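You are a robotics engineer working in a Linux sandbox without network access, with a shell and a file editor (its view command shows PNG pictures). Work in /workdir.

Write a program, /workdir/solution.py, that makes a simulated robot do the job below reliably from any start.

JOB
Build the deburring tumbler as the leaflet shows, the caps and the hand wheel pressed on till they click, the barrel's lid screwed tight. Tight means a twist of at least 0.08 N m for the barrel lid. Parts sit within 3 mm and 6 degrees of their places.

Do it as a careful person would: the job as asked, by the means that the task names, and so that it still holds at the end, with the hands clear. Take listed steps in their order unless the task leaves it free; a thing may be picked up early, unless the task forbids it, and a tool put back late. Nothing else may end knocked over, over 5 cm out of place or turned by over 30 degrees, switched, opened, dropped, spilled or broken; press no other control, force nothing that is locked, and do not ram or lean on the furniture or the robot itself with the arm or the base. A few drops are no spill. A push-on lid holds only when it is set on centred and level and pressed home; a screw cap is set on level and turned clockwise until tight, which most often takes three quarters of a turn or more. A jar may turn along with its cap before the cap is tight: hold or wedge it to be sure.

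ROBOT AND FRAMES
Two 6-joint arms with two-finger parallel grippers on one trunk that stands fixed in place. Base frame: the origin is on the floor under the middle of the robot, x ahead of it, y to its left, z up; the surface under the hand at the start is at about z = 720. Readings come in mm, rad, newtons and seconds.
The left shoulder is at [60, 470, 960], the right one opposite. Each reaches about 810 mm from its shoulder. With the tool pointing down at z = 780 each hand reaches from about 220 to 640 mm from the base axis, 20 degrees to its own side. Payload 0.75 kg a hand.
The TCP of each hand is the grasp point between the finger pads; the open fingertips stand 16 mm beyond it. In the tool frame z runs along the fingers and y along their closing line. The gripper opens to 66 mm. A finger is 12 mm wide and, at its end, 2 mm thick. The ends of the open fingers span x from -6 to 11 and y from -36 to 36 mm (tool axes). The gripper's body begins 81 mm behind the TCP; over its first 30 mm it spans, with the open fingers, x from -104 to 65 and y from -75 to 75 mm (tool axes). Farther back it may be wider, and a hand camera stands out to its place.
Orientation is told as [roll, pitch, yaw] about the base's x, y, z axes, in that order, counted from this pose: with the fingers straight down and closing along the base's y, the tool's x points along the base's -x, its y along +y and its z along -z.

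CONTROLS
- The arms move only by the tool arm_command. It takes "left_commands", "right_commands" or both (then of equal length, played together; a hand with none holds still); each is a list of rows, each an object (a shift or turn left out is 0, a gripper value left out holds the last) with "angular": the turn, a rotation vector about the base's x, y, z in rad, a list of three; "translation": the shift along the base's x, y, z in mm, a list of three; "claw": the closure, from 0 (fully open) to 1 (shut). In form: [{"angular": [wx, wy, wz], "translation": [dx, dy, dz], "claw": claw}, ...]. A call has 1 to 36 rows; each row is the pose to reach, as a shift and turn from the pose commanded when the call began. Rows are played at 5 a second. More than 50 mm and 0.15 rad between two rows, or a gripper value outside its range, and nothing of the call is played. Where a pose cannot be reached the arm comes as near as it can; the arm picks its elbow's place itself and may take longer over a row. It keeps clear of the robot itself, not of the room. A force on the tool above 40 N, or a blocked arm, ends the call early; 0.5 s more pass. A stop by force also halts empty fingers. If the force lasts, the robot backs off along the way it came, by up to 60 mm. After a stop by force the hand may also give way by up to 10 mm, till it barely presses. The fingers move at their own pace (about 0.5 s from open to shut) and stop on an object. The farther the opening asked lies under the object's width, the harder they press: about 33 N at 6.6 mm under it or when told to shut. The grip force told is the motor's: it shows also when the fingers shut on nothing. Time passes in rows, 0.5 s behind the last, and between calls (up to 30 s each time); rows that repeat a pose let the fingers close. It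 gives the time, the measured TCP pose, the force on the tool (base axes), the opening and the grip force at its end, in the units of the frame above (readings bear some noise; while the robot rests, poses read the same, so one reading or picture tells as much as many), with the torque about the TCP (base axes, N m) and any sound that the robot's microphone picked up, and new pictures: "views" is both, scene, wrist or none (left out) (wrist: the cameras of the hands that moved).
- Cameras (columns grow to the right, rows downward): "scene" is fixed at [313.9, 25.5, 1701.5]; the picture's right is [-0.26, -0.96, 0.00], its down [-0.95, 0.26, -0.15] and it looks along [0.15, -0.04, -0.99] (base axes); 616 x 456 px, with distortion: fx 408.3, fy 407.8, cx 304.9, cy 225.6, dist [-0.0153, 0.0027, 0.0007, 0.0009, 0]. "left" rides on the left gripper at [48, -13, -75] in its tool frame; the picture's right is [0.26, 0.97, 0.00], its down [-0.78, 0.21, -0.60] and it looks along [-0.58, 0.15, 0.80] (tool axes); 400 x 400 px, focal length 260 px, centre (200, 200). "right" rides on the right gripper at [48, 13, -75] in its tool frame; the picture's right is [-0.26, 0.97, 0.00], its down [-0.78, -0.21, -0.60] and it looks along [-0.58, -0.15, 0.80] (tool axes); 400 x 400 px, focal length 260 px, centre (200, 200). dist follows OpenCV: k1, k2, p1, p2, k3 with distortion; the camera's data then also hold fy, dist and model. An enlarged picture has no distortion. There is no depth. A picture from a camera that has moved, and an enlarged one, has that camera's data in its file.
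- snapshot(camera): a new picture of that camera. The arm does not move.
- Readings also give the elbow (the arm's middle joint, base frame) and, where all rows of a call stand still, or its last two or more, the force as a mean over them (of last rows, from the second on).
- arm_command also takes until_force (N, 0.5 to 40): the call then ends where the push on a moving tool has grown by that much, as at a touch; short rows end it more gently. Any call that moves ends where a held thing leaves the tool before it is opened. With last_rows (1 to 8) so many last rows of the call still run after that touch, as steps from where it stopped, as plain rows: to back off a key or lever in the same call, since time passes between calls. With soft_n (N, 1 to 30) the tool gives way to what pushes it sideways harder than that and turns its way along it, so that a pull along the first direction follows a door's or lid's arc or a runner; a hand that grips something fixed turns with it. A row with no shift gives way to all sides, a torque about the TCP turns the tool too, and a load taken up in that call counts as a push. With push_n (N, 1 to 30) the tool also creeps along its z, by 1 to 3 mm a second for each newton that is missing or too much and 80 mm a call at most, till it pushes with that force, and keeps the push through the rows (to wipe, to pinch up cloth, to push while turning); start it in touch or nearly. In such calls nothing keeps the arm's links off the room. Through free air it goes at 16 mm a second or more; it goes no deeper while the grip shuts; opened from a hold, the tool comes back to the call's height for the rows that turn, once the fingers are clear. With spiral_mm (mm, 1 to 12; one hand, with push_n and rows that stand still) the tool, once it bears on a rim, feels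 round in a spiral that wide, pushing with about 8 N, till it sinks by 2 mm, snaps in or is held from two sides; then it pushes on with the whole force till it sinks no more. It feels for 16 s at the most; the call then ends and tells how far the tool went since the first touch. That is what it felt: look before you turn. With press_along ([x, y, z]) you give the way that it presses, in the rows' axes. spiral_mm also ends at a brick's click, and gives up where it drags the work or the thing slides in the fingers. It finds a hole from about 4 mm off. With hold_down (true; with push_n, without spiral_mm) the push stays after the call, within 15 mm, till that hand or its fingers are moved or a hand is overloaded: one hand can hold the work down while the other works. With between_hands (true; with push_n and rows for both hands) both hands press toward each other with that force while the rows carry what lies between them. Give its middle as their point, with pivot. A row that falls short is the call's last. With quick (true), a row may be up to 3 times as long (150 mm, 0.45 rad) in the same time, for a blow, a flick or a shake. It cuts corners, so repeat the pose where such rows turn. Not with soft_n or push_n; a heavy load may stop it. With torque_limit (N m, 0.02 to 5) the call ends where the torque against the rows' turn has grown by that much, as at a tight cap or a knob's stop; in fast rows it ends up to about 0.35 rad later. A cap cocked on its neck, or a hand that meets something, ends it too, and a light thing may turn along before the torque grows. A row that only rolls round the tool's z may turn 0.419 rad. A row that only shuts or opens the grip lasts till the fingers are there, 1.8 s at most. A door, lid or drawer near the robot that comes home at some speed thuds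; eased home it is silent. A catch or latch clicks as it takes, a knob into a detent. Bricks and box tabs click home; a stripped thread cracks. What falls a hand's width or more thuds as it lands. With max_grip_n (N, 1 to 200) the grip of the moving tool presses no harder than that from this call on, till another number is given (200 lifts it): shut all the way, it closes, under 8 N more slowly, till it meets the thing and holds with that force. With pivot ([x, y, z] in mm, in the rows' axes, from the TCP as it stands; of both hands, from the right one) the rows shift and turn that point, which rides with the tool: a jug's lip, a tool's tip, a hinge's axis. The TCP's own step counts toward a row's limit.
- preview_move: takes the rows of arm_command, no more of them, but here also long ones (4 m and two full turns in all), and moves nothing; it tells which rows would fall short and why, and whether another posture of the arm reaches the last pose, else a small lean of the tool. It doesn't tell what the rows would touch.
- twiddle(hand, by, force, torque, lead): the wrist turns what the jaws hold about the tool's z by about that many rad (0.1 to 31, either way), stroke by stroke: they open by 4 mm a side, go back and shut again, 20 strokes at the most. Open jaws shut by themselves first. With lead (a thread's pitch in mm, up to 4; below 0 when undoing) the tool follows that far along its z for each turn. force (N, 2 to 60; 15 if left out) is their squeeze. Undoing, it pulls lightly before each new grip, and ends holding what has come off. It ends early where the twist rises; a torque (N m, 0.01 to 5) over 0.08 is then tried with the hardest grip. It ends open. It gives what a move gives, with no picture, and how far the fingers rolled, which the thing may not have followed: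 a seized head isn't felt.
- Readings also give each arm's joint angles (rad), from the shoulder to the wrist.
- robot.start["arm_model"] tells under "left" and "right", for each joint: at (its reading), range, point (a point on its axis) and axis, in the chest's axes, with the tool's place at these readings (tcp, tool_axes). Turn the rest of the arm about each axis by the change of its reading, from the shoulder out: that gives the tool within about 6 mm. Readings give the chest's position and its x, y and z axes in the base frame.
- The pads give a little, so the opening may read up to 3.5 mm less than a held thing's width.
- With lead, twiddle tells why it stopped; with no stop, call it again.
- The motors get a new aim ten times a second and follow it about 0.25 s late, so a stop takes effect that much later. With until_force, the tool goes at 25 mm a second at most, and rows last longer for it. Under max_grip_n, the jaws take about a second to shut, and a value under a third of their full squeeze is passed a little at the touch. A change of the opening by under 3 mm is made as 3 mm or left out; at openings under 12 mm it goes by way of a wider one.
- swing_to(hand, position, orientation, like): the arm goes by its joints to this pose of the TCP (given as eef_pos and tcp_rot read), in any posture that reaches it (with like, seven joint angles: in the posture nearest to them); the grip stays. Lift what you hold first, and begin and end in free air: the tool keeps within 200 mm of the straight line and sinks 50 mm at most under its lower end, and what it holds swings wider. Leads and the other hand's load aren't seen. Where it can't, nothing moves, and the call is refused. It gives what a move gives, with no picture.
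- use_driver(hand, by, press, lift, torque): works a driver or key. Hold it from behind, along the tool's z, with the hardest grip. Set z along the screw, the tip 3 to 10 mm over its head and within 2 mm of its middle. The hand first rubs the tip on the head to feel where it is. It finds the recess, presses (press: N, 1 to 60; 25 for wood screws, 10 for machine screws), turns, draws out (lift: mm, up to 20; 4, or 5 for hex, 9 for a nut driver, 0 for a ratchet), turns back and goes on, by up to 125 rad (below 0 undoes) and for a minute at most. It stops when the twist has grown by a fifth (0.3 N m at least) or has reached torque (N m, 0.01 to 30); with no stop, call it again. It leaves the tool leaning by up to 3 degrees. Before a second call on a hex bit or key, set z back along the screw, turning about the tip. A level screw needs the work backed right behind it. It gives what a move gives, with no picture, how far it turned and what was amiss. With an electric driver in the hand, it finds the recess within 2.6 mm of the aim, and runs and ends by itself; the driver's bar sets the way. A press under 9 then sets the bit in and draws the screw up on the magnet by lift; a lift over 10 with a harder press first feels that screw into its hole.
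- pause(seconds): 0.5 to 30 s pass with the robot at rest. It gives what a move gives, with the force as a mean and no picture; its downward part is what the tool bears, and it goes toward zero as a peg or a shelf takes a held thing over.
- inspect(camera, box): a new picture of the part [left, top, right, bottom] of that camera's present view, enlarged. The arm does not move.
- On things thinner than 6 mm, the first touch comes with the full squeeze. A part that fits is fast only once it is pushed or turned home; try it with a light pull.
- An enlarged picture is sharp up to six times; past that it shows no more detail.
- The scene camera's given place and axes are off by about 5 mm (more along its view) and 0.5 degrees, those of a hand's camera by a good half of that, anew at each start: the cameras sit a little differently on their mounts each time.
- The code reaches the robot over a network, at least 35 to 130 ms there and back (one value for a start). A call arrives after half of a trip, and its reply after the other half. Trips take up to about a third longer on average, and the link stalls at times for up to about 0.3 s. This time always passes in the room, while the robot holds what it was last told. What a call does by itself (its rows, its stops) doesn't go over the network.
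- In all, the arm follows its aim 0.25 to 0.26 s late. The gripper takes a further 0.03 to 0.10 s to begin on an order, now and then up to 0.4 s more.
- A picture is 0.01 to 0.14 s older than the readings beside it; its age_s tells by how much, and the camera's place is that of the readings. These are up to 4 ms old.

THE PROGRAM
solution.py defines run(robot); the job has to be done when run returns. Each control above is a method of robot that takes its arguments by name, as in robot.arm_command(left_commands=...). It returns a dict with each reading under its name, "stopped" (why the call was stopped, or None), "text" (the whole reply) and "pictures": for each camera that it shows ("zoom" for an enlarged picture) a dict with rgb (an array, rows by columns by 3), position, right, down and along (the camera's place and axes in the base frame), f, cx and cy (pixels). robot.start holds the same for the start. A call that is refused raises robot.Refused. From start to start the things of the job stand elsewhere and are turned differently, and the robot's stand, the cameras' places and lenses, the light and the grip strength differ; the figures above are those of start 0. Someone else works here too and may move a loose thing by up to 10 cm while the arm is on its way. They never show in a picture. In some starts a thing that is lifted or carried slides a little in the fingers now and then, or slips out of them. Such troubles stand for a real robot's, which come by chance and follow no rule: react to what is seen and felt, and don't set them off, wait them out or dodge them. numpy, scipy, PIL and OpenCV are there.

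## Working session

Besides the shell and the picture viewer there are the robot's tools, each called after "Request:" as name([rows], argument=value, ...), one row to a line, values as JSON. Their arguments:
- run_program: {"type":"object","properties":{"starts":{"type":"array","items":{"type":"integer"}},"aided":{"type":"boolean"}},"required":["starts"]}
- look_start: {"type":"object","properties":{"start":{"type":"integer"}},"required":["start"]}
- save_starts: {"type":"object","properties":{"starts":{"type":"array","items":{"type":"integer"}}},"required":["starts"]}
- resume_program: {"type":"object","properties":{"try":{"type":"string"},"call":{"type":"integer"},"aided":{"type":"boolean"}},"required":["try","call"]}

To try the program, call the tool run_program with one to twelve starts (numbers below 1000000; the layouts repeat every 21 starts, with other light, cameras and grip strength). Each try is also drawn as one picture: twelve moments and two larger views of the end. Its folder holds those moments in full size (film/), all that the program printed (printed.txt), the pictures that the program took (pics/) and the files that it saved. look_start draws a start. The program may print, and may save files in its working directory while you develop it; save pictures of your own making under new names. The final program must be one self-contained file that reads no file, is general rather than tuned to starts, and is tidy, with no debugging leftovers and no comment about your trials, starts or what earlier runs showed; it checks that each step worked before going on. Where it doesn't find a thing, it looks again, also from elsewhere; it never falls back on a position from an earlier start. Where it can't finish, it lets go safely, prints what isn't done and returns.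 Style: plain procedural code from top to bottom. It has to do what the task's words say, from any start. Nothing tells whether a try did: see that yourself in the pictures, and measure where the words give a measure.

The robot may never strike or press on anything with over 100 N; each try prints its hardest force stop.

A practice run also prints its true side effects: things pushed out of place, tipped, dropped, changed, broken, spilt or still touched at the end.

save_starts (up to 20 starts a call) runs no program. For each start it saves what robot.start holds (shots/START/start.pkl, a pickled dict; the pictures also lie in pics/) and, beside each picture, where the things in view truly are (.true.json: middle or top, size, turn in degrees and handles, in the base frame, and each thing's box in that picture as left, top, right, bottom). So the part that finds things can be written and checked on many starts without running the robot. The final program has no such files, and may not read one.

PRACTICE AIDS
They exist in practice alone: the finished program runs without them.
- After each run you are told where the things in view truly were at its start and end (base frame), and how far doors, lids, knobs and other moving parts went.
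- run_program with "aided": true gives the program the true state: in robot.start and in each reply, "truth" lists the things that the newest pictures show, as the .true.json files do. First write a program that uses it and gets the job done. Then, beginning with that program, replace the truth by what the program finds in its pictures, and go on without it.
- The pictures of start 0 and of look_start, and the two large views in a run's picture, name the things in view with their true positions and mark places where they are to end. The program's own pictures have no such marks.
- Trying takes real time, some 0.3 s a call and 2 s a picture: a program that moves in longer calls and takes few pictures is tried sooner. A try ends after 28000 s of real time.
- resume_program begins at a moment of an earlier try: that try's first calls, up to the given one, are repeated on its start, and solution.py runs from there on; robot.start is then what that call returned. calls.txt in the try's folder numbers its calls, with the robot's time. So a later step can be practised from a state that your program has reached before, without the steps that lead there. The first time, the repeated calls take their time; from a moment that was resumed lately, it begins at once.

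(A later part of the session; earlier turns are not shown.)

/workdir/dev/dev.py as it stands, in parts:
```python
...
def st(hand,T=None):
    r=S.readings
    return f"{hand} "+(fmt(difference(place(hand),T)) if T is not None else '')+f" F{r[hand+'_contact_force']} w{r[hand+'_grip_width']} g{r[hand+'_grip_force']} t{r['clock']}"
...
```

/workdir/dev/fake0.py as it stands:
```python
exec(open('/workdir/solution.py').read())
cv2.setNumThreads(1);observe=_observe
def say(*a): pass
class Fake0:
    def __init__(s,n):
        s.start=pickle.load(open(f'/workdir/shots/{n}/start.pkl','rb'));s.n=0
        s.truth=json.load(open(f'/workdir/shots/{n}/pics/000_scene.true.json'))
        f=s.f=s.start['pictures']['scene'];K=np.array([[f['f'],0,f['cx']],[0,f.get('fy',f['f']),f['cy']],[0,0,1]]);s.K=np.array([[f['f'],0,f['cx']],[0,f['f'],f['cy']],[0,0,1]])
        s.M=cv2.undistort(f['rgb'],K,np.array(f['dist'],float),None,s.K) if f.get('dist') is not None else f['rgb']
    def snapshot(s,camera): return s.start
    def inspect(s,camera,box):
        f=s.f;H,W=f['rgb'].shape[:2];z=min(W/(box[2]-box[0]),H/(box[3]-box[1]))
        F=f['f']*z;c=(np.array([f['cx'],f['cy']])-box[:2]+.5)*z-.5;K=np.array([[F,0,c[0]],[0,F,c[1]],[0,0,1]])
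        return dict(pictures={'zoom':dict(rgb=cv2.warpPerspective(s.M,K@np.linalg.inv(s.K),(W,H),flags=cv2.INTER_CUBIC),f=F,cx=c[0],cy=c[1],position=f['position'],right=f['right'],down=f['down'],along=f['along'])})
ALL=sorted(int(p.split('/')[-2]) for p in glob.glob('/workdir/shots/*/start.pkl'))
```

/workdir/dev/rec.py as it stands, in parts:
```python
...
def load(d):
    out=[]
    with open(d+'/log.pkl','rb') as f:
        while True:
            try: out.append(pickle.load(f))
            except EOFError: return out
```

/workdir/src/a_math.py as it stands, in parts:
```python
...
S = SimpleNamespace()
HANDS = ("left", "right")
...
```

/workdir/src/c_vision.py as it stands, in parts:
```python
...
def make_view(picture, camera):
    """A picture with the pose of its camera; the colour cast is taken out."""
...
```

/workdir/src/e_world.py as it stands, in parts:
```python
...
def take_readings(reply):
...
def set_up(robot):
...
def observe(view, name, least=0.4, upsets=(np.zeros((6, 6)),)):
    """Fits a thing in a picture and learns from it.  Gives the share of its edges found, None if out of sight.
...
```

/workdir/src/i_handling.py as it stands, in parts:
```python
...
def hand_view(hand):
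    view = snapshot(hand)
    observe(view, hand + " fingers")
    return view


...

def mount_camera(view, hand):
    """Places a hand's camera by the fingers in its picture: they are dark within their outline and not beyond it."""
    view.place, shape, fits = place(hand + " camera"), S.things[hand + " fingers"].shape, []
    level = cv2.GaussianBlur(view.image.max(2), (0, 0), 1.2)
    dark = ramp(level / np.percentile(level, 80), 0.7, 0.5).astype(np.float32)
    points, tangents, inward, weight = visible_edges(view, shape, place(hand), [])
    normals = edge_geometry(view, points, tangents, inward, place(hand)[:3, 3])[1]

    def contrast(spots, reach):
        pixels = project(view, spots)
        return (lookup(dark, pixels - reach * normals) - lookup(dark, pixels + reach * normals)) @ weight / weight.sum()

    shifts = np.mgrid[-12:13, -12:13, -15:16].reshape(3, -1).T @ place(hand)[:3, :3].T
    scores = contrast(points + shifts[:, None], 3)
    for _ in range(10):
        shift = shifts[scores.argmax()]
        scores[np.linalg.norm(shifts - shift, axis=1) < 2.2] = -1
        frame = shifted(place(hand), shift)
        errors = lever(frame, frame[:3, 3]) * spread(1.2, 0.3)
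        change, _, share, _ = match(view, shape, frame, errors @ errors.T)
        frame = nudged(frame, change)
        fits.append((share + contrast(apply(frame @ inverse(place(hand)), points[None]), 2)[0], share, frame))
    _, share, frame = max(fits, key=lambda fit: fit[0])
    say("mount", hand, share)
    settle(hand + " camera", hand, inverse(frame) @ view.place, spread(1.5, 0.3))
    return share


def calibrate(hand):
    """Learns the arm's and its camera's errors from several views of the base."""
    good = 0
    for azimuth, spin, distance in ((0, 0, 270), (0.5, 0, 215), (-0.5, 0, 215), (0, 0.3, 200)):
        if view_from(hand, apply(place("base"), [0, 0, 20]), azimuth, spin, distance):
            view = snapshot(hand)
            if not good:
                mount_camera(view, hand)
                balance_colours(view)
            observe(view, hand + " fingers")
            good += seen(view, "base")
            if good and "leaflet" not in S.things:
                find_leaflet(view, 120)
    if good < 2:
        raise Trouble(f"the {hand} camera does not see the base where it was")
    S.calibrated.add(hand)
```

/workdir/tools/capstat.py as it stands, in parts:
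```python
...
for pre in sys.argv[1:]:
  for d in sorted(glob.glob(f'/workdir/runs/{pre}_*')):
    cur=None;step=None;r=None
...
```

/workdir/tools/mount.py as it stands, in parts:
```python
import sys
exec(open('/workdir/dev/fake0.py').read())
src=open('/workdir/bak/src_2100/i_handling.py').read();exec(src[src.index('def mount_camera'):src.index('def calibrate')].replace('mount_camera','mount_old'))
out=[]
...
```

```bash
cd /workdir && cat > tools/mount3.py <<'EOF'
import sys
exec(open('/workdir/dev/fake0.py').read())
src=open('/workdir/bak/src_2100/i_handling.py').read();exec(src[src.index('def mount_camera'):src.index('def calibrate')].replace('mount_camera','mount_old'))
class R: pass
for d in sys.argv[1:]:
    log=rec.load('/workdir/runs/'+d);st=log[0][3]
    for c in st['pictures']: st['pictures'][c]['rgb']=np.array(Image.open(f'/workdir/runs/{d}/pics/000_{c}.png').convert('RGB')) if os.path.exists(f'/workdir/runs/{d}/pics/000_{c}.png') else np.zeros((400,400,3),np.uint8)
    r=R();r.start=st;r.n=0
    for h in HANDS:
        q=[x for x in log[1:] if x[1]=='snapshot' and x[2]['camera']==h][0][3]
        f=[f for f in sorted(glob.glob(f'/workdir/runs/{d}/pics/*_{h}.png')) if '000_' not in f][0]
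        q['pictures'][h]['rgb']=np.array(Image.open(f).convert('RGB'));res=[]
        for fn in (mount_old,mount_camera):
            set_up(r);g=S.things[h+' camera'].local[:3,3].copy();take_readings(q);v=make_view(q['pictures'][h],h);fn(v,h)
            sh=observe(v,h+' fingers');res+=[S.things[h+' camera'].local[:3,3]-g,round(sh,2)]
        print(d,h,g,*res)
EOF
python3 tools/mount3.py 054_start206 054_start205 054_start210 054_start213
```

```text
054_start206 left [ 47.76 -14.02 -73.9 ] [ 2.6   0.14 -4.2 ] 0.96 [ 2.6   0.16 -4.2 ] 0.97
054_start206 right [ 48.    13.32 -74.89] [-1.31  2.9   8.22] 0.9 [ 3.72  0.99 -3.44] 0.9
054_start205 left [ 47.35 -12.24 -74.14] [1.45 0.27 1.34] 0.97 [1.41 0.3  1.22] 0.97
054_start205 right [ 49.23  13.12 -74.88] [-3.51 -4.38  1.67] 0.98 [-3.51 -4.4   1.65] 0.98
054_start210 left [ 48.21 -11.55 -74.26] [ 2.24  0.79 -2.45] 0.97 [ 2.25  0.84 -2.4 ] 0.97
054_start210 right [ 48.73  11.75 -74.8 ] [ 3.78  5.08 -5.25] 0.94 [ 3.76  5.07 -5.3 ] 0.94
054_start213 left [ 47.87 -12.05 -74.14] [ 0.86 -2.44 -5.33] 0.99 [ 0.86 -2.43 -5.35] 0.99
054_start213 right [ 48.55  12.67 -74.71] [ 5.05  4.   -4.48] 0.98 [ 4.97  3.82 -4.89] 0.98
```

```bash
cd /workdir && grep -v "^\[[0-9]*\] \(barrel\|pan\|drive\|idle\|wheel\|lid\|cap\|block\) " runs/054_start205/dev.txt | grep -v "obs scene.*\(cap\|block\|lid\|wheel\|idle\|drive\)" | cut -c1-130 | head -42; grep -c fingers runs/054_start205/dev.txt
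```

```text
[8]   obs scene 3048 base 0.93 [-0.59  0.54  2.59  0.14 -0.36  0.1 ] sd [14.18 14.31 10.69  0.5   0.5   3.04]
[12]   obs scene 3466 barrel 0.87 [ 0.34  0.01 -0.14  0.03 -0.15 -0.07] sd [6.14 6.41 1.62 0.17 0.18 0.45]
[14]   obs scene 3015 pan 0.93 [ 0.17 -0.14 -0.56 -0.   -0.01 -0.03] sd [5.01 4.99 1.48 0.11 0.12 4.02]
[40]   obs left 259 base 0.85 [-13.04  -8.77  -1.04   1.38  -1.54  -1.69] sd [20.63 21.18 24.15  3.31  3.05  3.09]
[42]   obs left 259 base 0.9 [ 0.17 -0.79  1.28 -0.14 -0.15  0.04] sd [1.6  1.75 1.5  0.4  0.39 0.45]
[44]   obs left 259 base 0.92 [ 0.25  0.55  0.71 -0.07 -0.13  0.02] sd [1.38 1.2  1.31 0.36 0.34 0.36]
[46]   obs left 259 base 0.92 [ 0.56  0.26 -0.01  0.08 -0.12  0.07] sd [0.82 0.8  0.8  0.25 0.25 0.26]
[50]   obs right 259 base 0.95 [-27.07  -1.97  -0.28   3.69   3.27  -1.77] sd [21.09 21.29 19.11  3.07  3.13  3.25]
[52]   obs right 259 base 0.95 [ 0.95 -2.86 -1.61  0.12 -0.55  0.07] sd [1.17 1.17 1.13 0.37 0.39 0.31]
[54]   obs right 259 base 0.85 [-2.18  0.33 -0.63  0.14  0.14 -0.13] sd [1.16 1.23 1.06 0.35 0.37 0.31]
[56]   obs right 259 base 0.88 [-0.33  0.05 -0.54  0.13  0.05  0.09] sd [0.68 0.71 0.66 0.23 0.24 0.21]
[59] long shaft scene 2.0
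[59] survey [('barrel', '[-155.45    5.29   -0.03   -0.01    0.05  -73.03]'), ('pan', '[  52.88 -137.75    0.01    0.02   -0.   -1
[59] checkpoint 00pan_59
[59] ==== take pan right False 57 3.1 [  52.88 -137.75    0.01    0.02   -0.   -175.99]
[61]   obs right 259 pan 0.59 [-1.31  1.76  0.19  0.05  0.    0.12] sd [1.02 1.03 0.88 0.3  0.3  0.38]
[66]   obs right 259 pan 0.35 [ 0.06  0.1  -0.18  0.02 -0.01  0.08] sd [0.65 0.86 0.82 0.29 0.29 0.28]
[69]   obs right 259 pan 0.86 [ 2.86  3.28 -5.27  1.66 -1.41 -0.25] sd [0.64 0.75 0.66 0.64 0.58 0.44]
[69] hold pan True [-2.98 -0.06  5.26  0.05 -2.07  0.23]
[71]   obs right 259 pan 0.73 [ 0.01  0.09  0.06 -0.15  0.16  0.01] sd [0.31 0.32 0.28 0.34 0.38 0.2 ]
[71] hold pan True [-3.05 -0.01  5.2   0.04 -1.85  0.21]
[73]   obs right 259 base 0.39 [ 0.43 -0.49  0.2  -0.02 -0.06 -0.09] sd [0.91 1.   0.81 0.29 0.3  0.32]
[73]   obs right 259 pan 0.86 [ 0.05  0.07 -0.1  -0.07  0.01  0.04] sd [0.25 0.25 0.28 0.32 0.36 0.17]
[73] hold pan True [-3.12  0.01  5.29  0.06 -1.79  0.16]
[74] hover [ 6.36  2.89 14.82]
[75] guide [6, 3.5, 9] (0, 0, 0) -> [7.07 3.79 7.23] [-0.42  0.43  1.5 ]
[76] guide [6, 3.5, 8] [0, 0, -3] -> [8.25 3.86 4.37] [-4.49  2.06  5.2 ]
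[77] guide [4.2, -1.5, 7.5] [0, -2.5, -3.5] -> [8.65 0.79 3.03] [11.42  1.86  4.4 ]
[78] guide [-4.2, -1.5, 7] [-1, -2.5, -3.5] -> [ 6.1   0.84 -3.18] [24.93  2.26  5.3 ]
[79] guide [-2, -1, 3] [0, -1, -3.5] -> [ 5.34  0.94 -6.35] [-13.81   2.92  -4.5 ]
[80] guide [0, 0, -1] [0, 0, -5] -> [ 4.75  0.9  -6.89] [-13.61   2.14   0.6 ]
[84]   obs right 259 base 0.38 [-0. -0. -0. -0.  0. -0.] sd [0.8  0.75 0.73 0.28 0.29 0.26]
[84]   obs right 259 pan 0.89 [ 1.55  1.49  0.86  1.96 -1.58  0.01] sd [0.52 0.52 0.47 0.34 0.38 0.21]
[84] in place pan 0.8885660227055329 2.13 [ 2.57  0.86  4.34 -0.3   1.4   0.01]
[84] TROUBLE the pan is not seen at its place
[88]   obs scene 3048 base 0.87 [-0.16  0.15  0.56  0.01 -0.03 -0.02] sd [0.81 0.77 1.11 0.09 0.1  0.42]
[89]   obs scene 3048 pan 1.0 [-0.38  1.6   0.27  1.56  0.45  0.24] sd [0.5  0.45 1.04 0.51 0.51 0.51]
[89] in place pan 0.9960388928857246 0.43 [-0.9  -1.29 10.02 -1.41  0.81  0.24]
[90]   obs scene 3601 barrel 0.86 [ 0.08 -0.07  0.01  0.   -0.03 -0.  ] sd [0.38 0.18 0.91 0.08 0.09 0.2 ]
[103] long shaft scene 2.0
[103] survey [('barrel', '[-155.36    5.33   -0.03   -0.01    0.05  -72.96]'), ('drive', '[ 24.16  97.33  20.01 125.4   -4.01 125.
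[103] checkpoint 01block_103
6
```

```bash
cd /workdir && ls && wc -l src/*.py && head -c 9000 runs/054_start205/dev.txt
```

```text
bak
calib.pkl
dev
exp
pics
runs
shots
solution.py
src
start0
tools
truth0.pkl
v
    86 src/a_math.py
   143 src/b_shapes.py
   223 src/c_vision.py
    88 src/d_arms.py
   228 src/e_world.py
   177 src/f_motion.py
   106 src/g_room.py
   233 src/h_planning.py
   236 src/i_handling.py
   335 src/j_fitting.py
   400 src/k_finding.py
   231 src/l_job.py
  2486 total
[8]   obs scene 3048 base 0.93 [-0.59  0.54  2.59  0.14 -0.36  0.1 ] sd [14.18 14.31 10.69  0.5   0.5   3.04]
[12] barrel [-162.96   13.09   19.99] 1.7039131922878483
[12]   obs scene 3466 barrel 0.87 [ 0.34  0.01 -0.14  0.03 -0.15 -0.07] sd [6.14 6.41 1.62 0.17 0.18 0.45]
[13] pan [-444.68  191.08   19.98] 0.49925263092574124
[14] pan [  51.46 -138.35   20.  ] 1.8401013533184543
[14]   obs scene 3015 pan 0.93 [ 0.17 -0.14 -0.56 -0.   -0.01 -0.03] sd [5.01 4.99 1.48 0.11 0.12 4.02]
[15] drive [23.66 99.04 20.  ] 1.3528071288619667
[15]   obs scene 2333 drive 0.53 [-0.    0.    0.01 -0.    0.   -0.  ] sd [4.86 4.76 1.34 0.11 0.12 4.02]
[16] idle [ 26.86 149.06  20.  ] 1.4917770218177897
[17] idle [-347.37  101.91   19.99] 0.11343247300023476
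[18] idle [-343.08    3.17   19.99] 0.1621744431430966
[19] idle [185.07  22.02  20.01] 0.222579878922123
[20] idle [ 27.19 147.24  20.  ] 1.4646497468437267
[21] idle [20.92 47.44 20.  ] 0.21736559892838409
[21]   obs scene 2651 idle 0.59 [ 0.02 -0.04 -0.1  -0.    0.01  0.  ] sd [4.64 4.57 1.32 0.11 0.12 4.02]
[22] wheel [-342.95    3.13   19.99] 0.6904268819273649
[23] wheel [185.09  22.    20.01] 1.7581302804118732
[24] wheel [164.59 106.76  20.01] 1.089645681396801
[24]   obs scene 3604 wheel 0.88 [-0.03  0.02  0.01 -0.    0.   -0.  ] sd [4.53 4.43 1.3  0.11 0.12 0.36]
[25] lid [-342.94    3.12   19.99] 0.29983903478938495
[26] lid [164.6  106.75  20.01] 1.7755763525810826
[27] lid [270.18 416.63  20.01] 0.49724767324981545
[28] lid [-351.7   220.39   19.98] 0.22307858528273036
[28]   obs scene 3606 lid 0.94 [ 0.04 -0.06 -0.1   0.   -0.   -0.  ] sd [4.48 4.33 1.29 0.11 0.12 0.34]
[29] cap [123.25 -38.21  20.01] 1.8591426980446422
[30] cap [251.58 -78.91  20.01] 1.7434464749565812
[31] cap [ 171.74 -128.85   20.01] 1.8701723809681527
[32] cap [177.88 -60.97  20.01] 1.7672218366839765
[32]   obs scene 3607 cap 1 0.97 [ 0.   -0.   -0.04  0.   -0.   -0.16] sd [4.3  4.41 1.31 0.11 0.12 4.01]
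[32]   obs scene 3604 cap 2 0.93 [ 0.01 -0.01 -0.09  0.   -0.   -0.42] sd [4.26 4.26 1.24 0.11 0.12 4.01]
[32]   obs scene 3607 cap 3 0.83 [-0.01 -0.03 -0.04  0.   -0.    0.2 ] sd [4.24 4.26 1.27 0.11 0.12 4.01]
[32]   obs scene 3604 cap 4 0.83 [-0.02 -0.05 -0.03  0.   -0.   -0.15] sd [4.23 4.29 1.32 0.11 0.12 4.01]
[33] block [-124.32  -78.55   20.  ] 1.6928555817288375
[34] block [-165.5  -104.52   19.99] 1.6728678810035742
[35] block [270.   417.8   20.01] 0.016924565952010376
[36] block [-180.11 -160.58   19.99] 1.5797987225704317
[37] block [-117.7 -128.5   20. ] 1.6621118351239734
[38] block [-358.31   95.55   19.98] 0.2948903958871708
[38]   obs scene 3609 block 1 0.9 [ 0.06 -0.04 -0.11 -0.01 -0.    0.24] sd [4.33 4.23 1.2  0.11 0.12 4.01]
[38]   obs scene 3609 block 2 0.91 [ 0.07  0.01 -0.1  -0.   -0.01  0.08] sd [4.34 4.21 1.21 0.1  0.11 4.01]
[38]   obs scene 3609 block 3 0.93 [ 0.02  0.07 -0.04  0.   -0.    0.25] sd [4.27 4.17 1.19 0.1  0.11 4.01]
[38]   obs scene 3601 block 4 0.93 [ 0.04  0.02 -0.21 -0.01 -0.02  0.25] sd [4.31 4.16 1.21 0.1  0.11 4.01]
[40]   obs left 259 base 0.85 [-13.04  -8.77  -1.04   1.38  -1.54  -1.69] sd [20.63 21.18 24.15  3.31  3.05  3.09]
[42]   obs left 259 base 0.9 [ 0.17 -0.79  1.28 -0.14 -0.15  0.04] sd [1.6  1.75 1.5  0.4  0.39 0.45]
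[44]   obs left 259 base 0.92 [ 0.25  0.55  0.71 -0.07 -0.13  0.02] sd [1.38 1.2  1.31 0.36 0.34 0.36]
[46]   obs left 259 base 0.92 [ 0.56  0.26 -0.01  0.08 -0.12  0.07] sd [0.82 0.8  0.8  0.25 0.25 0.26]
[50]   obs right 259 base 0.95 [-27.07  -1.97  -0.28   3.69   3.27  -1.77] sd [21.09 21.29 19.11  3.07  3.13  3.25]
[52]   obs right 259 base 0.95 [ 0.95 -2.86 -1.61  0.12 -0.55  0.07] sd [1.17 1.17 1.13 0.37 0.39 0.31]
[54]   obs right 259 base 0.85 [-2.18  0.33 -0.63  0.14  0.14 -0.13] sd [1.16 1.23 1.06 0.35 0.37 0.31]
[56]   obs right 259 base 0.88 [-0.33  0.05 -0.54  0.13  0.05  0.09] sd [0.68 0.71 0.66 0.23 0.24 0.21]
[59]   obs scene 2176 drive 0.53 [-0.01  0.01  0.01 -0.    0.   -0.01] sd [0.41 0.38 1.19 0.1  0.11 0.18]
[59] long shaft scene 2.0
[59] survey [('barrel', '[-155.45    5.29   -0.03   -0.01    0.05  -73.03]'), ('pan', '[  52.88 -137.75    0.01    0.02   -0.   -175.99]'), ('drive', '[ 24.1   97.35  20.   125.43  -3.96 125.45]'), ('idle', '[ 27.32 147.43  19.99  -2.76 -89.98  -2.76]'), ('wheel', '[ 186.06   23.89    0.03    0.01   -0.   -164.09]'), ('lid', '[ 166.24  110.14    0.02    0.02   -0.   -164.07]'), ('cap 1', '[ 172.63 -126.37    0.03   -0.     -0.01  -11.7 ]'), ('cap 2', '[124.3  -34.71   0.02  -0.    -0.01 -24.97]'), ('cap 3', '[179.05 -57.87   0.04  -0.    -0.01   6.66]'), ('cap 4', '[253.33 -75.8    0.05  -0.    -0.01  -3.39]'), ('block 1', '[-121.03  -81.2    -0.02    0.     -0.01    7.62]'), ('block 2', '[-162.65 -107.75   -0.02    0.     -0.01   28.68]'), ('block 3', '[-114.56 -133.14    0.     -0.     -0.01   32.96]'), ('block 4', '[-174.24 -162.88   -0.      0.01    0.     -6.16]')]
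[59] checkpoint 00pan_59
[59] ==== take pan right False 57 3.1 [  52.88 -137.75    0.01    0.02   -0.   -175.99]
[61]   obs right 259 pan 0.59 [-1.31  1.76  0.19  0.05  0.    0.12] sd [1.02 1.03 0.88 0.3  0.3  0.38]
[66]   obs right 259 pan 0.35 [ 0.06  0.1  -0.18  0.02 -0.01  0.08] sd [0.65 0.86 0.82 0.29 0.29 0.28]
[69]   obs right 259 pan 0.86 [ 2.86  3.28 -5.27  1.66 -1.41 -0.25] sd [0.64 0.75 0.66 0.64 0.58 0.44]
[69] hold pan True [-2.98 -0.06  5.26  0.05 -2.07  0.23]
[71]   obs right 259 pan 0.73 [ 0.01  0.09  0.06 -0.15  0.16  0.01] sd [0.31 0.32 0.28 0.34 0.38 0.2 ]
[71] hold pan True [-3.05 -0.01  5.2   0.04 -1.85  0.21]
[73]   obs right 259 base 0.39 [ 0.43 -0.49  0.2  -0.02 -0.06 -0.09] sd [0.91 1.   0.81 0.29 0.3  0.32]
[73]   obs right 259 pan 0.86 [ 0.05  0.07 -0.1  -0.07  0.01  0.04] sd [0.25 0.25 0.28 0.32 0.36 0.17]
[73] hold pan True [-3.12  0.01  5.29  0.06 -1.79  0.16]
[74] hover [ 6.36  2.89 14.82]
[75] guide [6, 3.5, 9] (0, 0, 0) -> [7.07 3.79 7.23] [-0.42  0.43  1.5 ]
[76] guide [6, 3.5, 8] [0, 0, -3] -> [8.25 3.86 4.37] [-4.49  2.06  5.2 ]
[77] guide [4.2, -1.5, 7.5] [0, -2.5, -3.5] -> [8.65 0.79 3.03] [11.42  1.86  4.4 ]
[78] guide [-4.2, -1.5, 7] [-1, -2.5, -3.5] -> [ 6.1   0.84 -3.18] [24.93  2.26  5.3 ]
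[79] guide [-2, -1, 3] [0, -1, -3.5] -> [ 5.34  0.94 -6.35] [-13.81   2.92  -4.5 ]
[80] guide [0, 0, -1] [0, 0, -5] -> [ 4.75  0.9  -6.89] [-13.61   2.14   0.6 ]
[84]   obs right 259 base 0.38 [-0. -0. -0. -0.  0. -0.] sd [0.8  0.75 0.73 0.28 0.29 0.26]
[84]   obs right 259 pan 0.89 [ 1.55  1.49  0.86  1.96 -1.58  0.01] sd [0.52 0.52 0.47 0.34 0.38 0.21]
[84] in place pan 0.8885660227055329 2.13 [ 2.57  0.86  4.34 -0.3   1.4   0.01]
[84] TROUBLE the pan is not seen at its place
[88]   obs scene 3048 base 0.87 [-0.16  0.15  0.56  0.01 -0.03 -0.02] sd [0.81 0.77 1.11 0.09 0.1  0.42]
[89]   obs scene 3048 pan 1.0 [-0.38  1.6   0.27  1.56  0.45  0.24] sd [0.5  0.45 1.04 0.51 0.51 0.51]
[89] in place pan 0.9960388928857246 0.43 [-0.9  -1.29 10.02 -1.41  0.81  0.24]
[90]   obs scene 3601 barrel 0.86 [ 0.08 -0.07  0.01  0.   -0.03 -0.  ] sd [0.38 0.18 0.91 0.08 0.09 0.2 ]
[91]   obs scene 3604 drive 0.63 [-0.05 -0.1   0.03 -0.    0.   -0.08] sd [0.31 0.29 0.91 0.08 0.09 0.14]
[92]   obs scene 3604 idle 0.59 [-0.03  0.13  0.06 -0.    0.   -0.1 ] sd [0.35 0.32 0.9  0.08 0.09 0.21]
[93]   obs scene 3604 wheel 0.87 [-0.02 -0.02  0.01 -0.    0.    0.  ] sd [0.38 0.4  0.87 0.08 0.09 0.2 ]
[94]   obs scene 3606 lid 0.95 [-0.02 -0.   -0.05  0.   -0.   -0.  ] sd [0.27 0.33 0.86 0.08 0.09 0.2 ]
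[95]   obs scene 3607 cap 1 0.97 [ 0.01 -0.02 -0.02  0.   -0.   -0.02] sd [0.18 0.24 0.89 0.08 0.09 0.53]
[96]   obs scene 3604 cap 2 0.92 [ 0.01 -0.01 -0.04  0.   -0.   -0.12] sd [0.23 0.25 0.84 0.08 0.09 0.57]
[97]   obs scene 3607 cap 3 0.84 [ 0.02 -0.02 -0.03  0.   -0.    0.01] sd [0.2  0.26 0.87 0.08 0.09 0.57]
[98]   obs scene 3609 cap 4 0.85 [ 0.01  0.05 -0.01  0.   -0.    0.07] sd [0.17 0.3  0.9  0.08 0.09 0.55]
[99]   obs scene 3604 block 1 0.9 [ 0.01 -0.07 -0.06 -0.01 -0.   -0.03] sd [0.31 0.15 0.83 0.08 0.09 0.61]
[100]   obs scene 3601 block 2 0.88 [ 0.05 -0.14 -0.06 -0.   -0.    0.08] sd [0.32 0.18 0.84 0.08 0.08 0.72]
[101]   obs scene 3604 block 3 0.95 [ 0.02 -0.02 -0.03 -0.   -0.    0.06] sd [0.3  0.17 0.83 0.08 0.08 0.63]
[102]   obs scene 3601 block 4 0.93 [ 0.04  0.   -0.1  -0.01 -0.01 -0.09] sd [0.3  0.13 0.85 0.07 0.08 0.64]
[103]   obs scene 2170 drive 0.52 [ 0.01  0.03 -0.02 -0.    0.    0.01] sd [0.3  0.28 0.85 0.07 0.08 0.16]
[103] long shaft scene 2.0
[103] survey [('barrel', '[-155.36    5.33   -0.03   -0.01    0.05  -72.96]'), ('drive', '[ 24.16  97.33  20.01 125.4   -4.01 125.43]'), ('idle', '[ 27.22 147.25  20.01  -2.81 -89.98  -2.81]'), ('wheel', '[ 186.06   23.96    0.04    0.02   -0.   -164.02]'), ('lid', '[ 166.22  110.1     0.03    0.02    0.   -164.  ]'), ('cap 1', '[ 172.67 -126.23    0.03    0.     -0.01  -11.7 ]'), ('cap 2', '[124.31 -34.64   0.03   0.    -0.01 -25.07]'), ('cap 3', '[179.05 -57.75   0.04  -0.    -0.01   6.69]'), ('cap 4', '[253.29 -75.69   0.06   0.    -0.01  -
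```

```bash
cd /workdir && cat src/e_world.py
```

```text
# ---------------------------------------------------------------- what is where
# Each thing has a pose relative to its parent: the table, the base, or a hand.  One Kalman filter holds
# the errors of all these poses (in each thing's own axes) and the offsets of the arms' joints.

def spread(shift, angle):
    return np.r_[np.broadcast_to(shift, 3), np.broadcast_to(angle, 3) * DEG]


def new_slot(sigma):
    start = len(S.covariance)
    S.covariance = np.pad(S.covariance, (0, 6))
    S.covariance[start:, start:] = np.diag(np.square(sigma))
    return slice(start, start + 6)


def settle(name, parent, local, sigma, shape=None):
    """Takes a thing to be at this pose in its parent, whatever was known before."""
    if name not in S.things:
        S.things[name] = SimpleNamespace(slot=new_slot(sigma), shape=shape)
    thing = S.things[name]
    thing.parent, thing.local = parent, local
    S.covariance[thing.slot], S.covariance[:, thing.slot] = 0, 0
    loosen(name, sigma)


def loosen(name, sigma):
    slot = S.things[name].slot
    S.covariance[slot, slot] += np.diag(np.square(sigma))


def place(name):
    if name is None:
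        return np.eye(4)
    if name in HANDS:
        return forward(S.arms[name], S.arms[name].joints + S.arms[name].offsets) @ S.things[name].local
    return place(S.things[name].parent) @ S.things[name].local


def middle(name):
    return apply(place(name), S.things[name].shape.middle)


def lever(frame, pivot):
    """Takes a step in a frame's own axes to a step about the pivot, in base axes."""
    rotation = frame[:3, :3]
    return np.block([[rotation, np.cross(rotation.T, pivot - frame[:3, 3]).T], [np.zeros((3, 3)), rotation]])


def sensitivity(name, pivot):
    """How a thing moves with each of the filter's unknowns."""
    result = np.zeros((6, len(S.covariance)))
    while name is not None:
        result[:, S.things[name].slot] = lever(place(name), pivot)
        if name in HANDS:
            arm = S.arms[name]
            result[:, arm.slot] = jacobian(arm, arm.joints + arm.offsets, pivot)
        name = S.things[name].parent
    return result


def relative(name, other):
    pivot = place(name)[:3, 3]
    return sensitivity(name, pivot) - sensitivity(other, pivot)


def learn(slope, evidence, pull):
    """Takes in a measurement of slope @ unknowns, given as an information matrix and vector."""
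    cross = S.covariance @ slope.T
    gain = cross @ np.linalg.inv(np.eye(len(slope)) + evidence @ slope @ cross)
    change = gain @ pull
    S.covariance = S.covariance - gain @ evidence @ cross.T
    S.covariance = (S.covariance + S.covariance.T) / 2
    for thing in S.things.values():
        step = change[thing.slot]
        thing.local = thing.local @ pose(step[:3], turn(step[3:]))
    for arm in S.arms.values():
        arm.offsets = arm.offsets + change[arm.slot]


def rewrite(name, rows):
    """Makes a thing's errors the given combination of the present unknowns."""
    change = np.eye(len(S.covariance))
    change[S.things[name].slot] = rows
    S.covariance = change @ S.covariance @ change.T


def adopt(name, parent):
    """From now on the thing moves with this parent."""
    now, thing = place(name), S.things[name]
    rewrite(name, np.linalg.solve(lever(now, now[:3, 3]), relative(name, parent)))
    thing.parent, thing.local = parent, inverse(place(parent)) @ now


def relabel(name, change):
    """Gives a thing other axes, as its symmetry allows."""
    thing = S.things[name]
    rows = np.zeros((6, len(S.covariance)))
    rows[:, thing.slot] = np.linalg.inv(lever(change, np.zeros(3)))
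    rewrite(name, rows)
    thing.local = thing.local @ change


def take_readings(reply):
    S.sounds += "".join(text for text in reply["text"].splitlines() if text.startswith("heard"))
    S.readings.update({key: value for key, value in reply.items() if key != "pictures"})
    for hand in HANDS:
        if hand + "_eef_pos" not in reply:
            continue
        arm, thing = S.arms[hand], S.things[hand]
        told = pose(reply[hand + "_eef_pos"], Rotation.from_euler("xyz", reply[hand + "_tcp_rot"]).as_matrix() @ FLIP)
        joints = np.array(reply[hand + "_joint angles"])[JOINTS]
        joints = refine(arm, told, joints, joints[3])
        kept = np.exp(-norm(joints - arm.joints) / 0.6)
        arm.joints, arm.told = joints, told
        rewrite(hand, np.eye(len(S.covariance))[thing.slot] * kept)
        loosen(hand, FLEX * np.sqrt(1 - kept ** 2))
        thing.local = nudged(np.eye(4), difference(thing.local, np.eye(4)) * kept)
        if reply[hand + "_grip_width"] != arm.width:
            arm.width = reply[hand + "_grip_width"]
            S.things[hand + " fingers"].shape = finger_shape(arm.width)
    return reply


def clicked():
    """Whether a part was heard to click home, and not to come off again."""
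    return S.sounds.rfind("snap") > S.sounds.rfind("pop")


FLEX = spread(0.7, 0.25)


def set_up(robot):
    start = robot.start
    S.robot, S.readings, S.things, S.arms, S.covariance = robot, {}, {}, {}, np.zeros((0, 0))
    S.fitted, S.carried, S.calibrated, S.doubted, S.mishaps, S.sounds, S.busy = {}, {}, set(), [], Counter(), "", "right"
    S.balance = {camera: np.ones(3, np.float32) for camera in HANDS + ("scene",)}
    S.lenses = {camera: make_view(picture, camera) for camera, picture in start["pictures"].items()}
    chest = pose(start["chest position"], Rotation.from_matrix(np.array(start["chest axes"]).T).as_matrix())
    for hand in HANDS:
        arm = S.arms[hand] = make_arm(start["arm_model"][hand], chest)
        arm.slot, arm.width = new_slot(np.array([1.2, 1.5, 1.5, 2.8, 2.8, 2.8]) * DEG), None
        settle(hand, None, np.eye(4), FLEX, HAND)
        settle(hand + " fingers", hand, np.eye(4), np.zeros(6))
    take_readings(start)
    for hand in HANDS:
        settle(hand + " camera", hand, inverse(S.arms[hand].told) @ S.lenses[hand].place, spread(3.0, 0.3))
    S.trunk = TRUNK, inverse(chest), apply(chest, TRUNK.middle)
    settle("scene camera", None, S.lenses["scene"].place, spread([5, 5, 10], 0.5))
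    settle("table", None, pose([0, 0, TABLE]), spread([0, 0, 2], 0))
    settle("edge", "table", pose([0, -2000, 0]), np.zeros(6))


TABLE = 720.0


# ---------------------------------------------------------------- looking

def snapshot(camera):
    return make_view(take_readings(S.robot.snapshot(camera=camera))["pictures"][camera], camera)


def close_up(camera, points, border=8.0):
    """An enlarged picture that holds the points, with a border in mm."""
    lens = S.lenses[camera]
    lens.place = place(camera + " camera")
    pixels = project(lens, points)
    size = np.array(lens.image.shape[1::-1], float)
    extent = np.ptp(pixels, axis=0) + 2 * border * lens.focal / norm(np.mean(points, 0) - lens.place[:3, 3])
    box = size * np.clip((extent / size).max(), 1 / 6, 1)
    low = np.clip((pixels.min(0) + pixels.max(0) - box) / 2, 0, size - box)
    reply = S.robot.inspect(camera=camera, box=[int(value) for value in np.r_[low, low + box]])
    return make_view(reply["pictures"]["zoom"], camera)


def in_the_way(view, name):
    """The other things that may hide part of this one."""
    eye, target, own = view.place[:3, 3], middle(name), S.things[name].shape.radius
    result = []
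    for other, thing in S.things.items():
        if thing.shape and other not in (name, view.camera):
            along = np.clip((middle(other) - eye) @ unit(target - eye), 0, norm(target - eye))
            if norm(middle(other) - eye - along * unit(target - eye)) < own + thing.shape.radius:
                result.append((thing.shape, place(other)))
    return result


def observe(view, name, least=0.4, upsets=(np.zeros((6, 6)),)):
    """Fits a thing in a picture and learns from it.  Gives the share of its edges found, None if out of sight.

    The upsets are covariances of how the thing may have moved since it was last seen, the likeliest first.
    """
    view.place = place(view.camera + " camera")
    thing, now, slope = S.things[name], place(name), relative(name, view.camera + " camera")
    ray = middle(name) - view.place[:3, 3]
    errors = np.c_[np.diag(spread(0.08, 0.06 + 3 / thing.shape.radius)), np.r_[ray * 0.12 / thing.shape.radius, 0, 0, 0]]
    errors = lever(pose(middle(name)), now[:3, 3]) @ errors
    floor, own, blockers = errors @ errors.T, lever(now, now[:3, 3]), in_the_way(view, name)
    fits = []
    for rank, upset in enumerate(upsets):
        prior = slope @ S.covariance @ slope.T + floor + own @ upset @ own.T
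        step, evidence, share, length = match(view, thing.shape, now, prior, blockers)
        if length >= 15:
            fits.append((share - 0.06 * rank, share, step, evidence, prior, upset))
        elif rank == 0:
            return None
        if share > 0.88:
            break
    _, share, step, evidence, prior, upset = max(fits, key=lambda fit: fit[0])
    if share >= least:
        S.covariance[thing.slot, thing.slot] += upset
        soften = np.linalg.inv(np.eye(6) + evidence @ floor)
        learn(slope, soften @ evidence, soften @ (evidence + np.linalg.inv(prior)) @ step)
    return share


def seen(view, name, least=0.45, upsets=(np.zeros((6, 6)),)):
    return (observe(view, name, least, upsets) or 0) >= least


def stirred(name, sigma):
    """The covariance of a move of a thing about its middle, by this much in the robot's axes."""
    root = np.linalg.solve(lever(place(name), middle(name)), np.diag(sigma))
    return root @ root.T


def stir(name, sigma):
    S.covariance[S.things[name].slot, S.things[name].slot] += stirred(name, sigma)
```

```bash
cd /workdir && cat src/i_handling.py
```

```text
# ---------------------------------------------------------------- picking up and putting down

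def loose_parts():
    return [name for name in PARTS if name in S.things and S.things[name].shape and name not in S.fitted
            and not carrier(name)]


def hand_view(hand):
    view = snapshot(hand)
    observe(view, hand + " fingers")
    return view


def check_table():
    """Makes sure that the scene camera shows no bare wood where a thing should stand; it tells of each spot once."""
    view = scene_view(apply(place("base"), WORK_AREA))
    built = sum(outline(view, S.things[name].shape, place(name)) for name in S.fitted)
    for name in ["base"] + loose_parts():
        inside = outline(view, S.things[name].shape, place(name))
        scale = view.focal / norm(middle(name) - view.place[:3, 3])
        bare = likeness(view, "wood")[grown(1 - inside, 4 * scale) + built == 0]
        if len(bare) < 60 * scale ** 2 or bare.sum() < min(0.9 * len(bare), 1000 * scale ** 2) \
                or any(norm(spot - middle(name)) < 8 for spot in S.doubted):
            continue
        share = observe(view, name)
        if share is not None and share < 0.35:
            S.doubted.append(middle(name))
            raise Trouble(f"the {name} is no longer where it was")


def pushes(name, *sizes):
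    """Upsets of a part that lies on something: for each size, a shift (mm) and a turn (degrees)."""
    upright = kind(name) in ROUND and abs(place(name)[2, 2]) > 0.7
    return [stirred(name, spread([shift, shift, 0], [0, 0, 0 if upright else angle])) for shift, angle in sizes]


def aim_at(hand, name):
    """Looks at a part before the fingers; it may have been pushed a little."""
    before = middle(name)
    share = observe(hand_view(hand), name, 0.45, pushes(name, (1.5, 2), (6, 7))) or 0
    if share < (0.45 if norm(middle(name) - before) < 7 else 0.7):
        raise Trouble(f"the {name} is not where it was")


def grasp(name, hand, grip):
    """Shuts the fingers on a part, after a last look at it.  Gives the pose in which the part was."""
    travel(hand, backed(place(name) @ grip.approach, 40), claw=0.0)
    S.mishaps[name] += 1
    aim_at(hand, name)
    check_table()
    set_claw(hand, grip.opening)
    move(hand, backed(place(name) @ grip.approach, 28))
    move(hand, place(name) @ grip.approach, 10)
    trim(hand, place(name) @ grip.approach)
    if not seen(hand_view(hand), name, 0.3) or norm(difference(place(name) @ grip.approach, place(hand))[:3]) > 4:
        move(hand, backed(place(hand), 40))
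        raise Trouble(f"the {name} is not between the fingers")
    origin = place(name) @ grip.approach @ inverse(grip.tool)
    shut(hand, grip.width, 18 if name == "barrel" else 200)
    hold(hand, name, grip)
    S.mishaps[name] = 0
    return origin


def take(plan):
    say("==== take", plan.name, plan.hand, plan.detour, plan.grip.width, round(plan.effort, 1), inbase(plan.name))
    if plan.hand != S.busy:
        park(S.busy)
        S.busy = plan.hand
    relabel(plan.name, plan.taken)
    plan.origin = grasp(plan.name, plan.hand, plan.grip)
    S.carried[plan.hand] = plan
    move(plan.hand, shifted(place(plan.hand), Z * 30))
    find_held(plan.name, hand_view(plan.hand))


def hold(hand, name, grip):
    """The part now rides in the hand, centred and squared by the fingers."""
    adopt(name, hand)
    thing, ideal = S.things[name], inverse(grip.tool)
    spot = apply(grip.tool, PAD)
    rotation = turn(Y * turn_vector(thing.local[:3, :3] @ ideal[:3, :3].T)[1]) @ ideal[:3, :3]
    thing.local = pose(apply(thing.local, spot) * [1, 0, 1] - rotation @ spot, rotation)
    about_pads = lever(thing.local, PAD)
    rows = np.zeros((6, len(S.covariance)))
    rows[:, thing.slot] = np.linalg.inv(about_pads) @ np.diag([1, 0, 1, 0, 1, 0]) @ about_pads
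    rewrite(name, rows)
    shake(name, spread([0.4, 0.2, 0.4], [0.4, 0.7, 0.4]))


def shaken(name, sigma, slide=np.zeros(6)):
    """The covariance of a held part's move about the pads, by this much in the tool's axes."""
    root = np.linalg.solve(lever(S.things[name].local, PAD), np.c_[np.diag(sigma), slide])
    return root @ root.T


def shake(name, sigma):
    S.covariance[S.things[name].slot, S.things[name].slot] += shaken(name, sigma)


def find_held(name, view):
    """Looks at a held part, which may have slid in the fingers.  Tells whether it found it."""
    hand = carrier(name)
    if S.arms[hand].width < 5:
        raise Trouble(f"the {name} has slipped out of the fingers")
    down = np.r_[place(hand)[2, :3] * [1, 0, 1], 0, 0, 0]
    found = seen(view, name, 0.5, [shaken(name, spread([shift, 0.1, shift], [0.2, swing, 0.2]), down * slide)
                                   for shift, slide, swing in ((0.4, 1.5, 1.5), (1.5, 3, 4), (2, 8, 15))])
    say("hold", name, found, fmt(difference(S.things[name].local, inverse(S.carried[hand].grip.tool))))
    return found


def check_hold(name, view):
    """Makes sure that a part is still held well enough to be fitted."""
    if not find_held(name, view):
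        raise Trouble(f"the {name} is not seen in the fingers as it was taken")
    slid = S.things[name].local @ S.carried[carrier(name)].grip.tool
    across, _, outward = apply(slid, PAD) - PAD
    if outward > 5.5 or abs(across) > 8 or norm(turn_vector(slid[:3, :3])) > (20 if name == "barrel" else 12) * DEG:
        raise Trouble(f"the {name} has slid in the fingers")


def tool_for(name, goal):
    """The pose of the hand that brings its part to the goal."""
    return goal @ inverse(place(name)) @ place(carrier(name))


def let_go(name, parent, opening):
    """Opens the fingers and backs away."""
    hand = carrier(name)
    relax(hand)
    set_claw(hand, opening)
    adopt(name, parent)
    S.carried.pop(hand, None)
    move(hand, backed(place(hand), 35))


def put_down(name, spot):
    """Sets a held part down at a pose, and looks at it."""
    hand = carrier(name)
    travel(hand, shifted(tool_for(name, spot), Z * 25))
    find_held(name, hand_view(hand))
    goal = tool_for(name, spot)
    move(hand, shifted(goal, Z * 4), 10)
    trim(hand, shifted(goal, Z * 4), 2.0)
    move(hand, shifted(goal, Z * -1), 3)
    press(hand, [shifted(goal, Z * -2)], -2 * Z, place(name)[:3, 3])
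    let_go(name, "table", S.carried[hand].grip.opening)
    put(name, "table", pose(np.r_[place(name)[:2, 3], spot[2, 3]], spot[:3, :3]), spread([0.5, 0.5, 0.03], 0.03))
    S.mishaps[name] = 2
    aim_at(hand, name)
    S.mishaps[name] = 0


def put_back(plan):
    """Sets a held part down where it was taken, or else wherever the hand can."""
    name, hand = plan.name, plan.hand
    if S.arms[hand].width < 5:
        raise Trouble("it has slipped out of the fingers")
    move(hand, shifted(place(hand), 18 * (place("base")[:3, :3] @ plan.step.way if plan.step else Z)))
    find_held(name, hand_view(hand))
    for rest in [None] + RESTS[kind(name)]:
        for spot in [plan.origin] if rest is None else [stage for _, stages in free_spots(name, rest) for stage in stages]:
            effort, side = easiest(hand, name, spot, inverse(S.things[name].local), plan.grip.width + 5)
            if effort < np.inf:
                return put_down(name, spot @ side)
    put_down(name, plan.origin)


def fetch(hand, names, goal):
    """Takes one of the parts with a grip that reaches the goal, moving it nearer or turning it first if need be."""
    plan = choose_way(hand, names, goal)
    for _ in range(5):
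        take(plan)
        if not plan.detour:
            return plan
        put_down(plan.name, plan.goal)
        plan = choose_fitting(hand, plan.name, place(plan.name), goal) or choose_way(hand, [plan.name], goal)
    raise Trouble(f"no grip takes the {plan.name} to its place")


def view_from(hand, point, azimuth, spin, distance):
    """Takes a hand to where its camera looks at the point.  Tells whether there is such a pose."""
    for tilt in np.arange(0, 0.8, 0.1):
        tool = gaze(hand, point, aimed(bearing(hand, point) + azimuth, tilt, spin), distance)
        if easy_posture(hand, tool, 580) is not None and min(hand_gaps(tool, 66, obstacles(hand))) > 25:
            travel(hand, tool, claw=0.0)
            return True
    return False


def mount_camera(view, hand):
    """Places a hand's camera by the fingers in its picture: they are dark within their outline and not beyond it."""
    view.place, shape, fits = place(hand + " camera"), S.things[hand + " fingers"].shape, []
    level = cv2.GaussianBlur(view.image.max(2), (0, 0), 1.2)
    dark = ramp(level / np.percentile(level, 80), 0.7, 0.5).astype(np.float32)
    points, tangents, inward, weight = visible_edges(view, shape, place(hand), [])
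    normals = edge_geometry(view, points, tangents, inward, place(hand)[:3, 3])[1]

    def contrast(spots, reach):
        pixels = project(view, spots)
        return (lookup(dark, pixels - reach * normals) - lookup(dark, pixels + reach * normals)) @ weight / weight.sum()

    shifts = np.mgrid[-12:13, -12:13, -15:16].reshape(3, -1).T @ place(hand)[:3, :3].T
    scores = contrast(points + shifts[:, None], 3)
    for _ in range(10):
        shift = shifts[scores.argmax()]
        scores[np.linalg.norm(shifts - shift, axis=1) < 2.2] = -1
        frame = shifted(place(hand), shift)
        errors = lever(frame, frame[:3, 3]) * spread(1.2, 0.3)
        change, _, share, _ = match(view, shape, frame, errors @ errors.T)
        frame = nudged(frame, change)
        fits.append((share + contrast(apply(frame @ inverse(place(hand)), points[None]), 2)[0], share, frame))
    _, share, frame = max(fits, key=lambda fit: fit[0])
    say("mount", hand, share)
    settle(hand + " camera", hand, inverse(frame) @ view.place, spread(1.5, 0.3))
    return share


def calibrate(hand):
    """Learns the arm's and its camera's errors from several views of the base."""
    good = 0
    for azimuth, spin, distance in ((0, 0, 270), (0.5, 0, 215), (-0.5, 0, 215), (0, 0.3, 200)):
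        if view_from(hand, apply(place("base"), [0, 0, 20]), azimuth, spin, distance):
            view = snapshot(hand)
            if not good:
                mount_camera(view, hand)
                balance_colours(view)
            observe(view, hand + " fingers")
            good += seen(view, "base")
            if good and "leaflet" not in S.things:
                find_leaflet(view, 120)
    if good < 2:
        raise Trouble(f"the {hand} camera does not see the base where it was")
    S.calibrated.add(hand)
```

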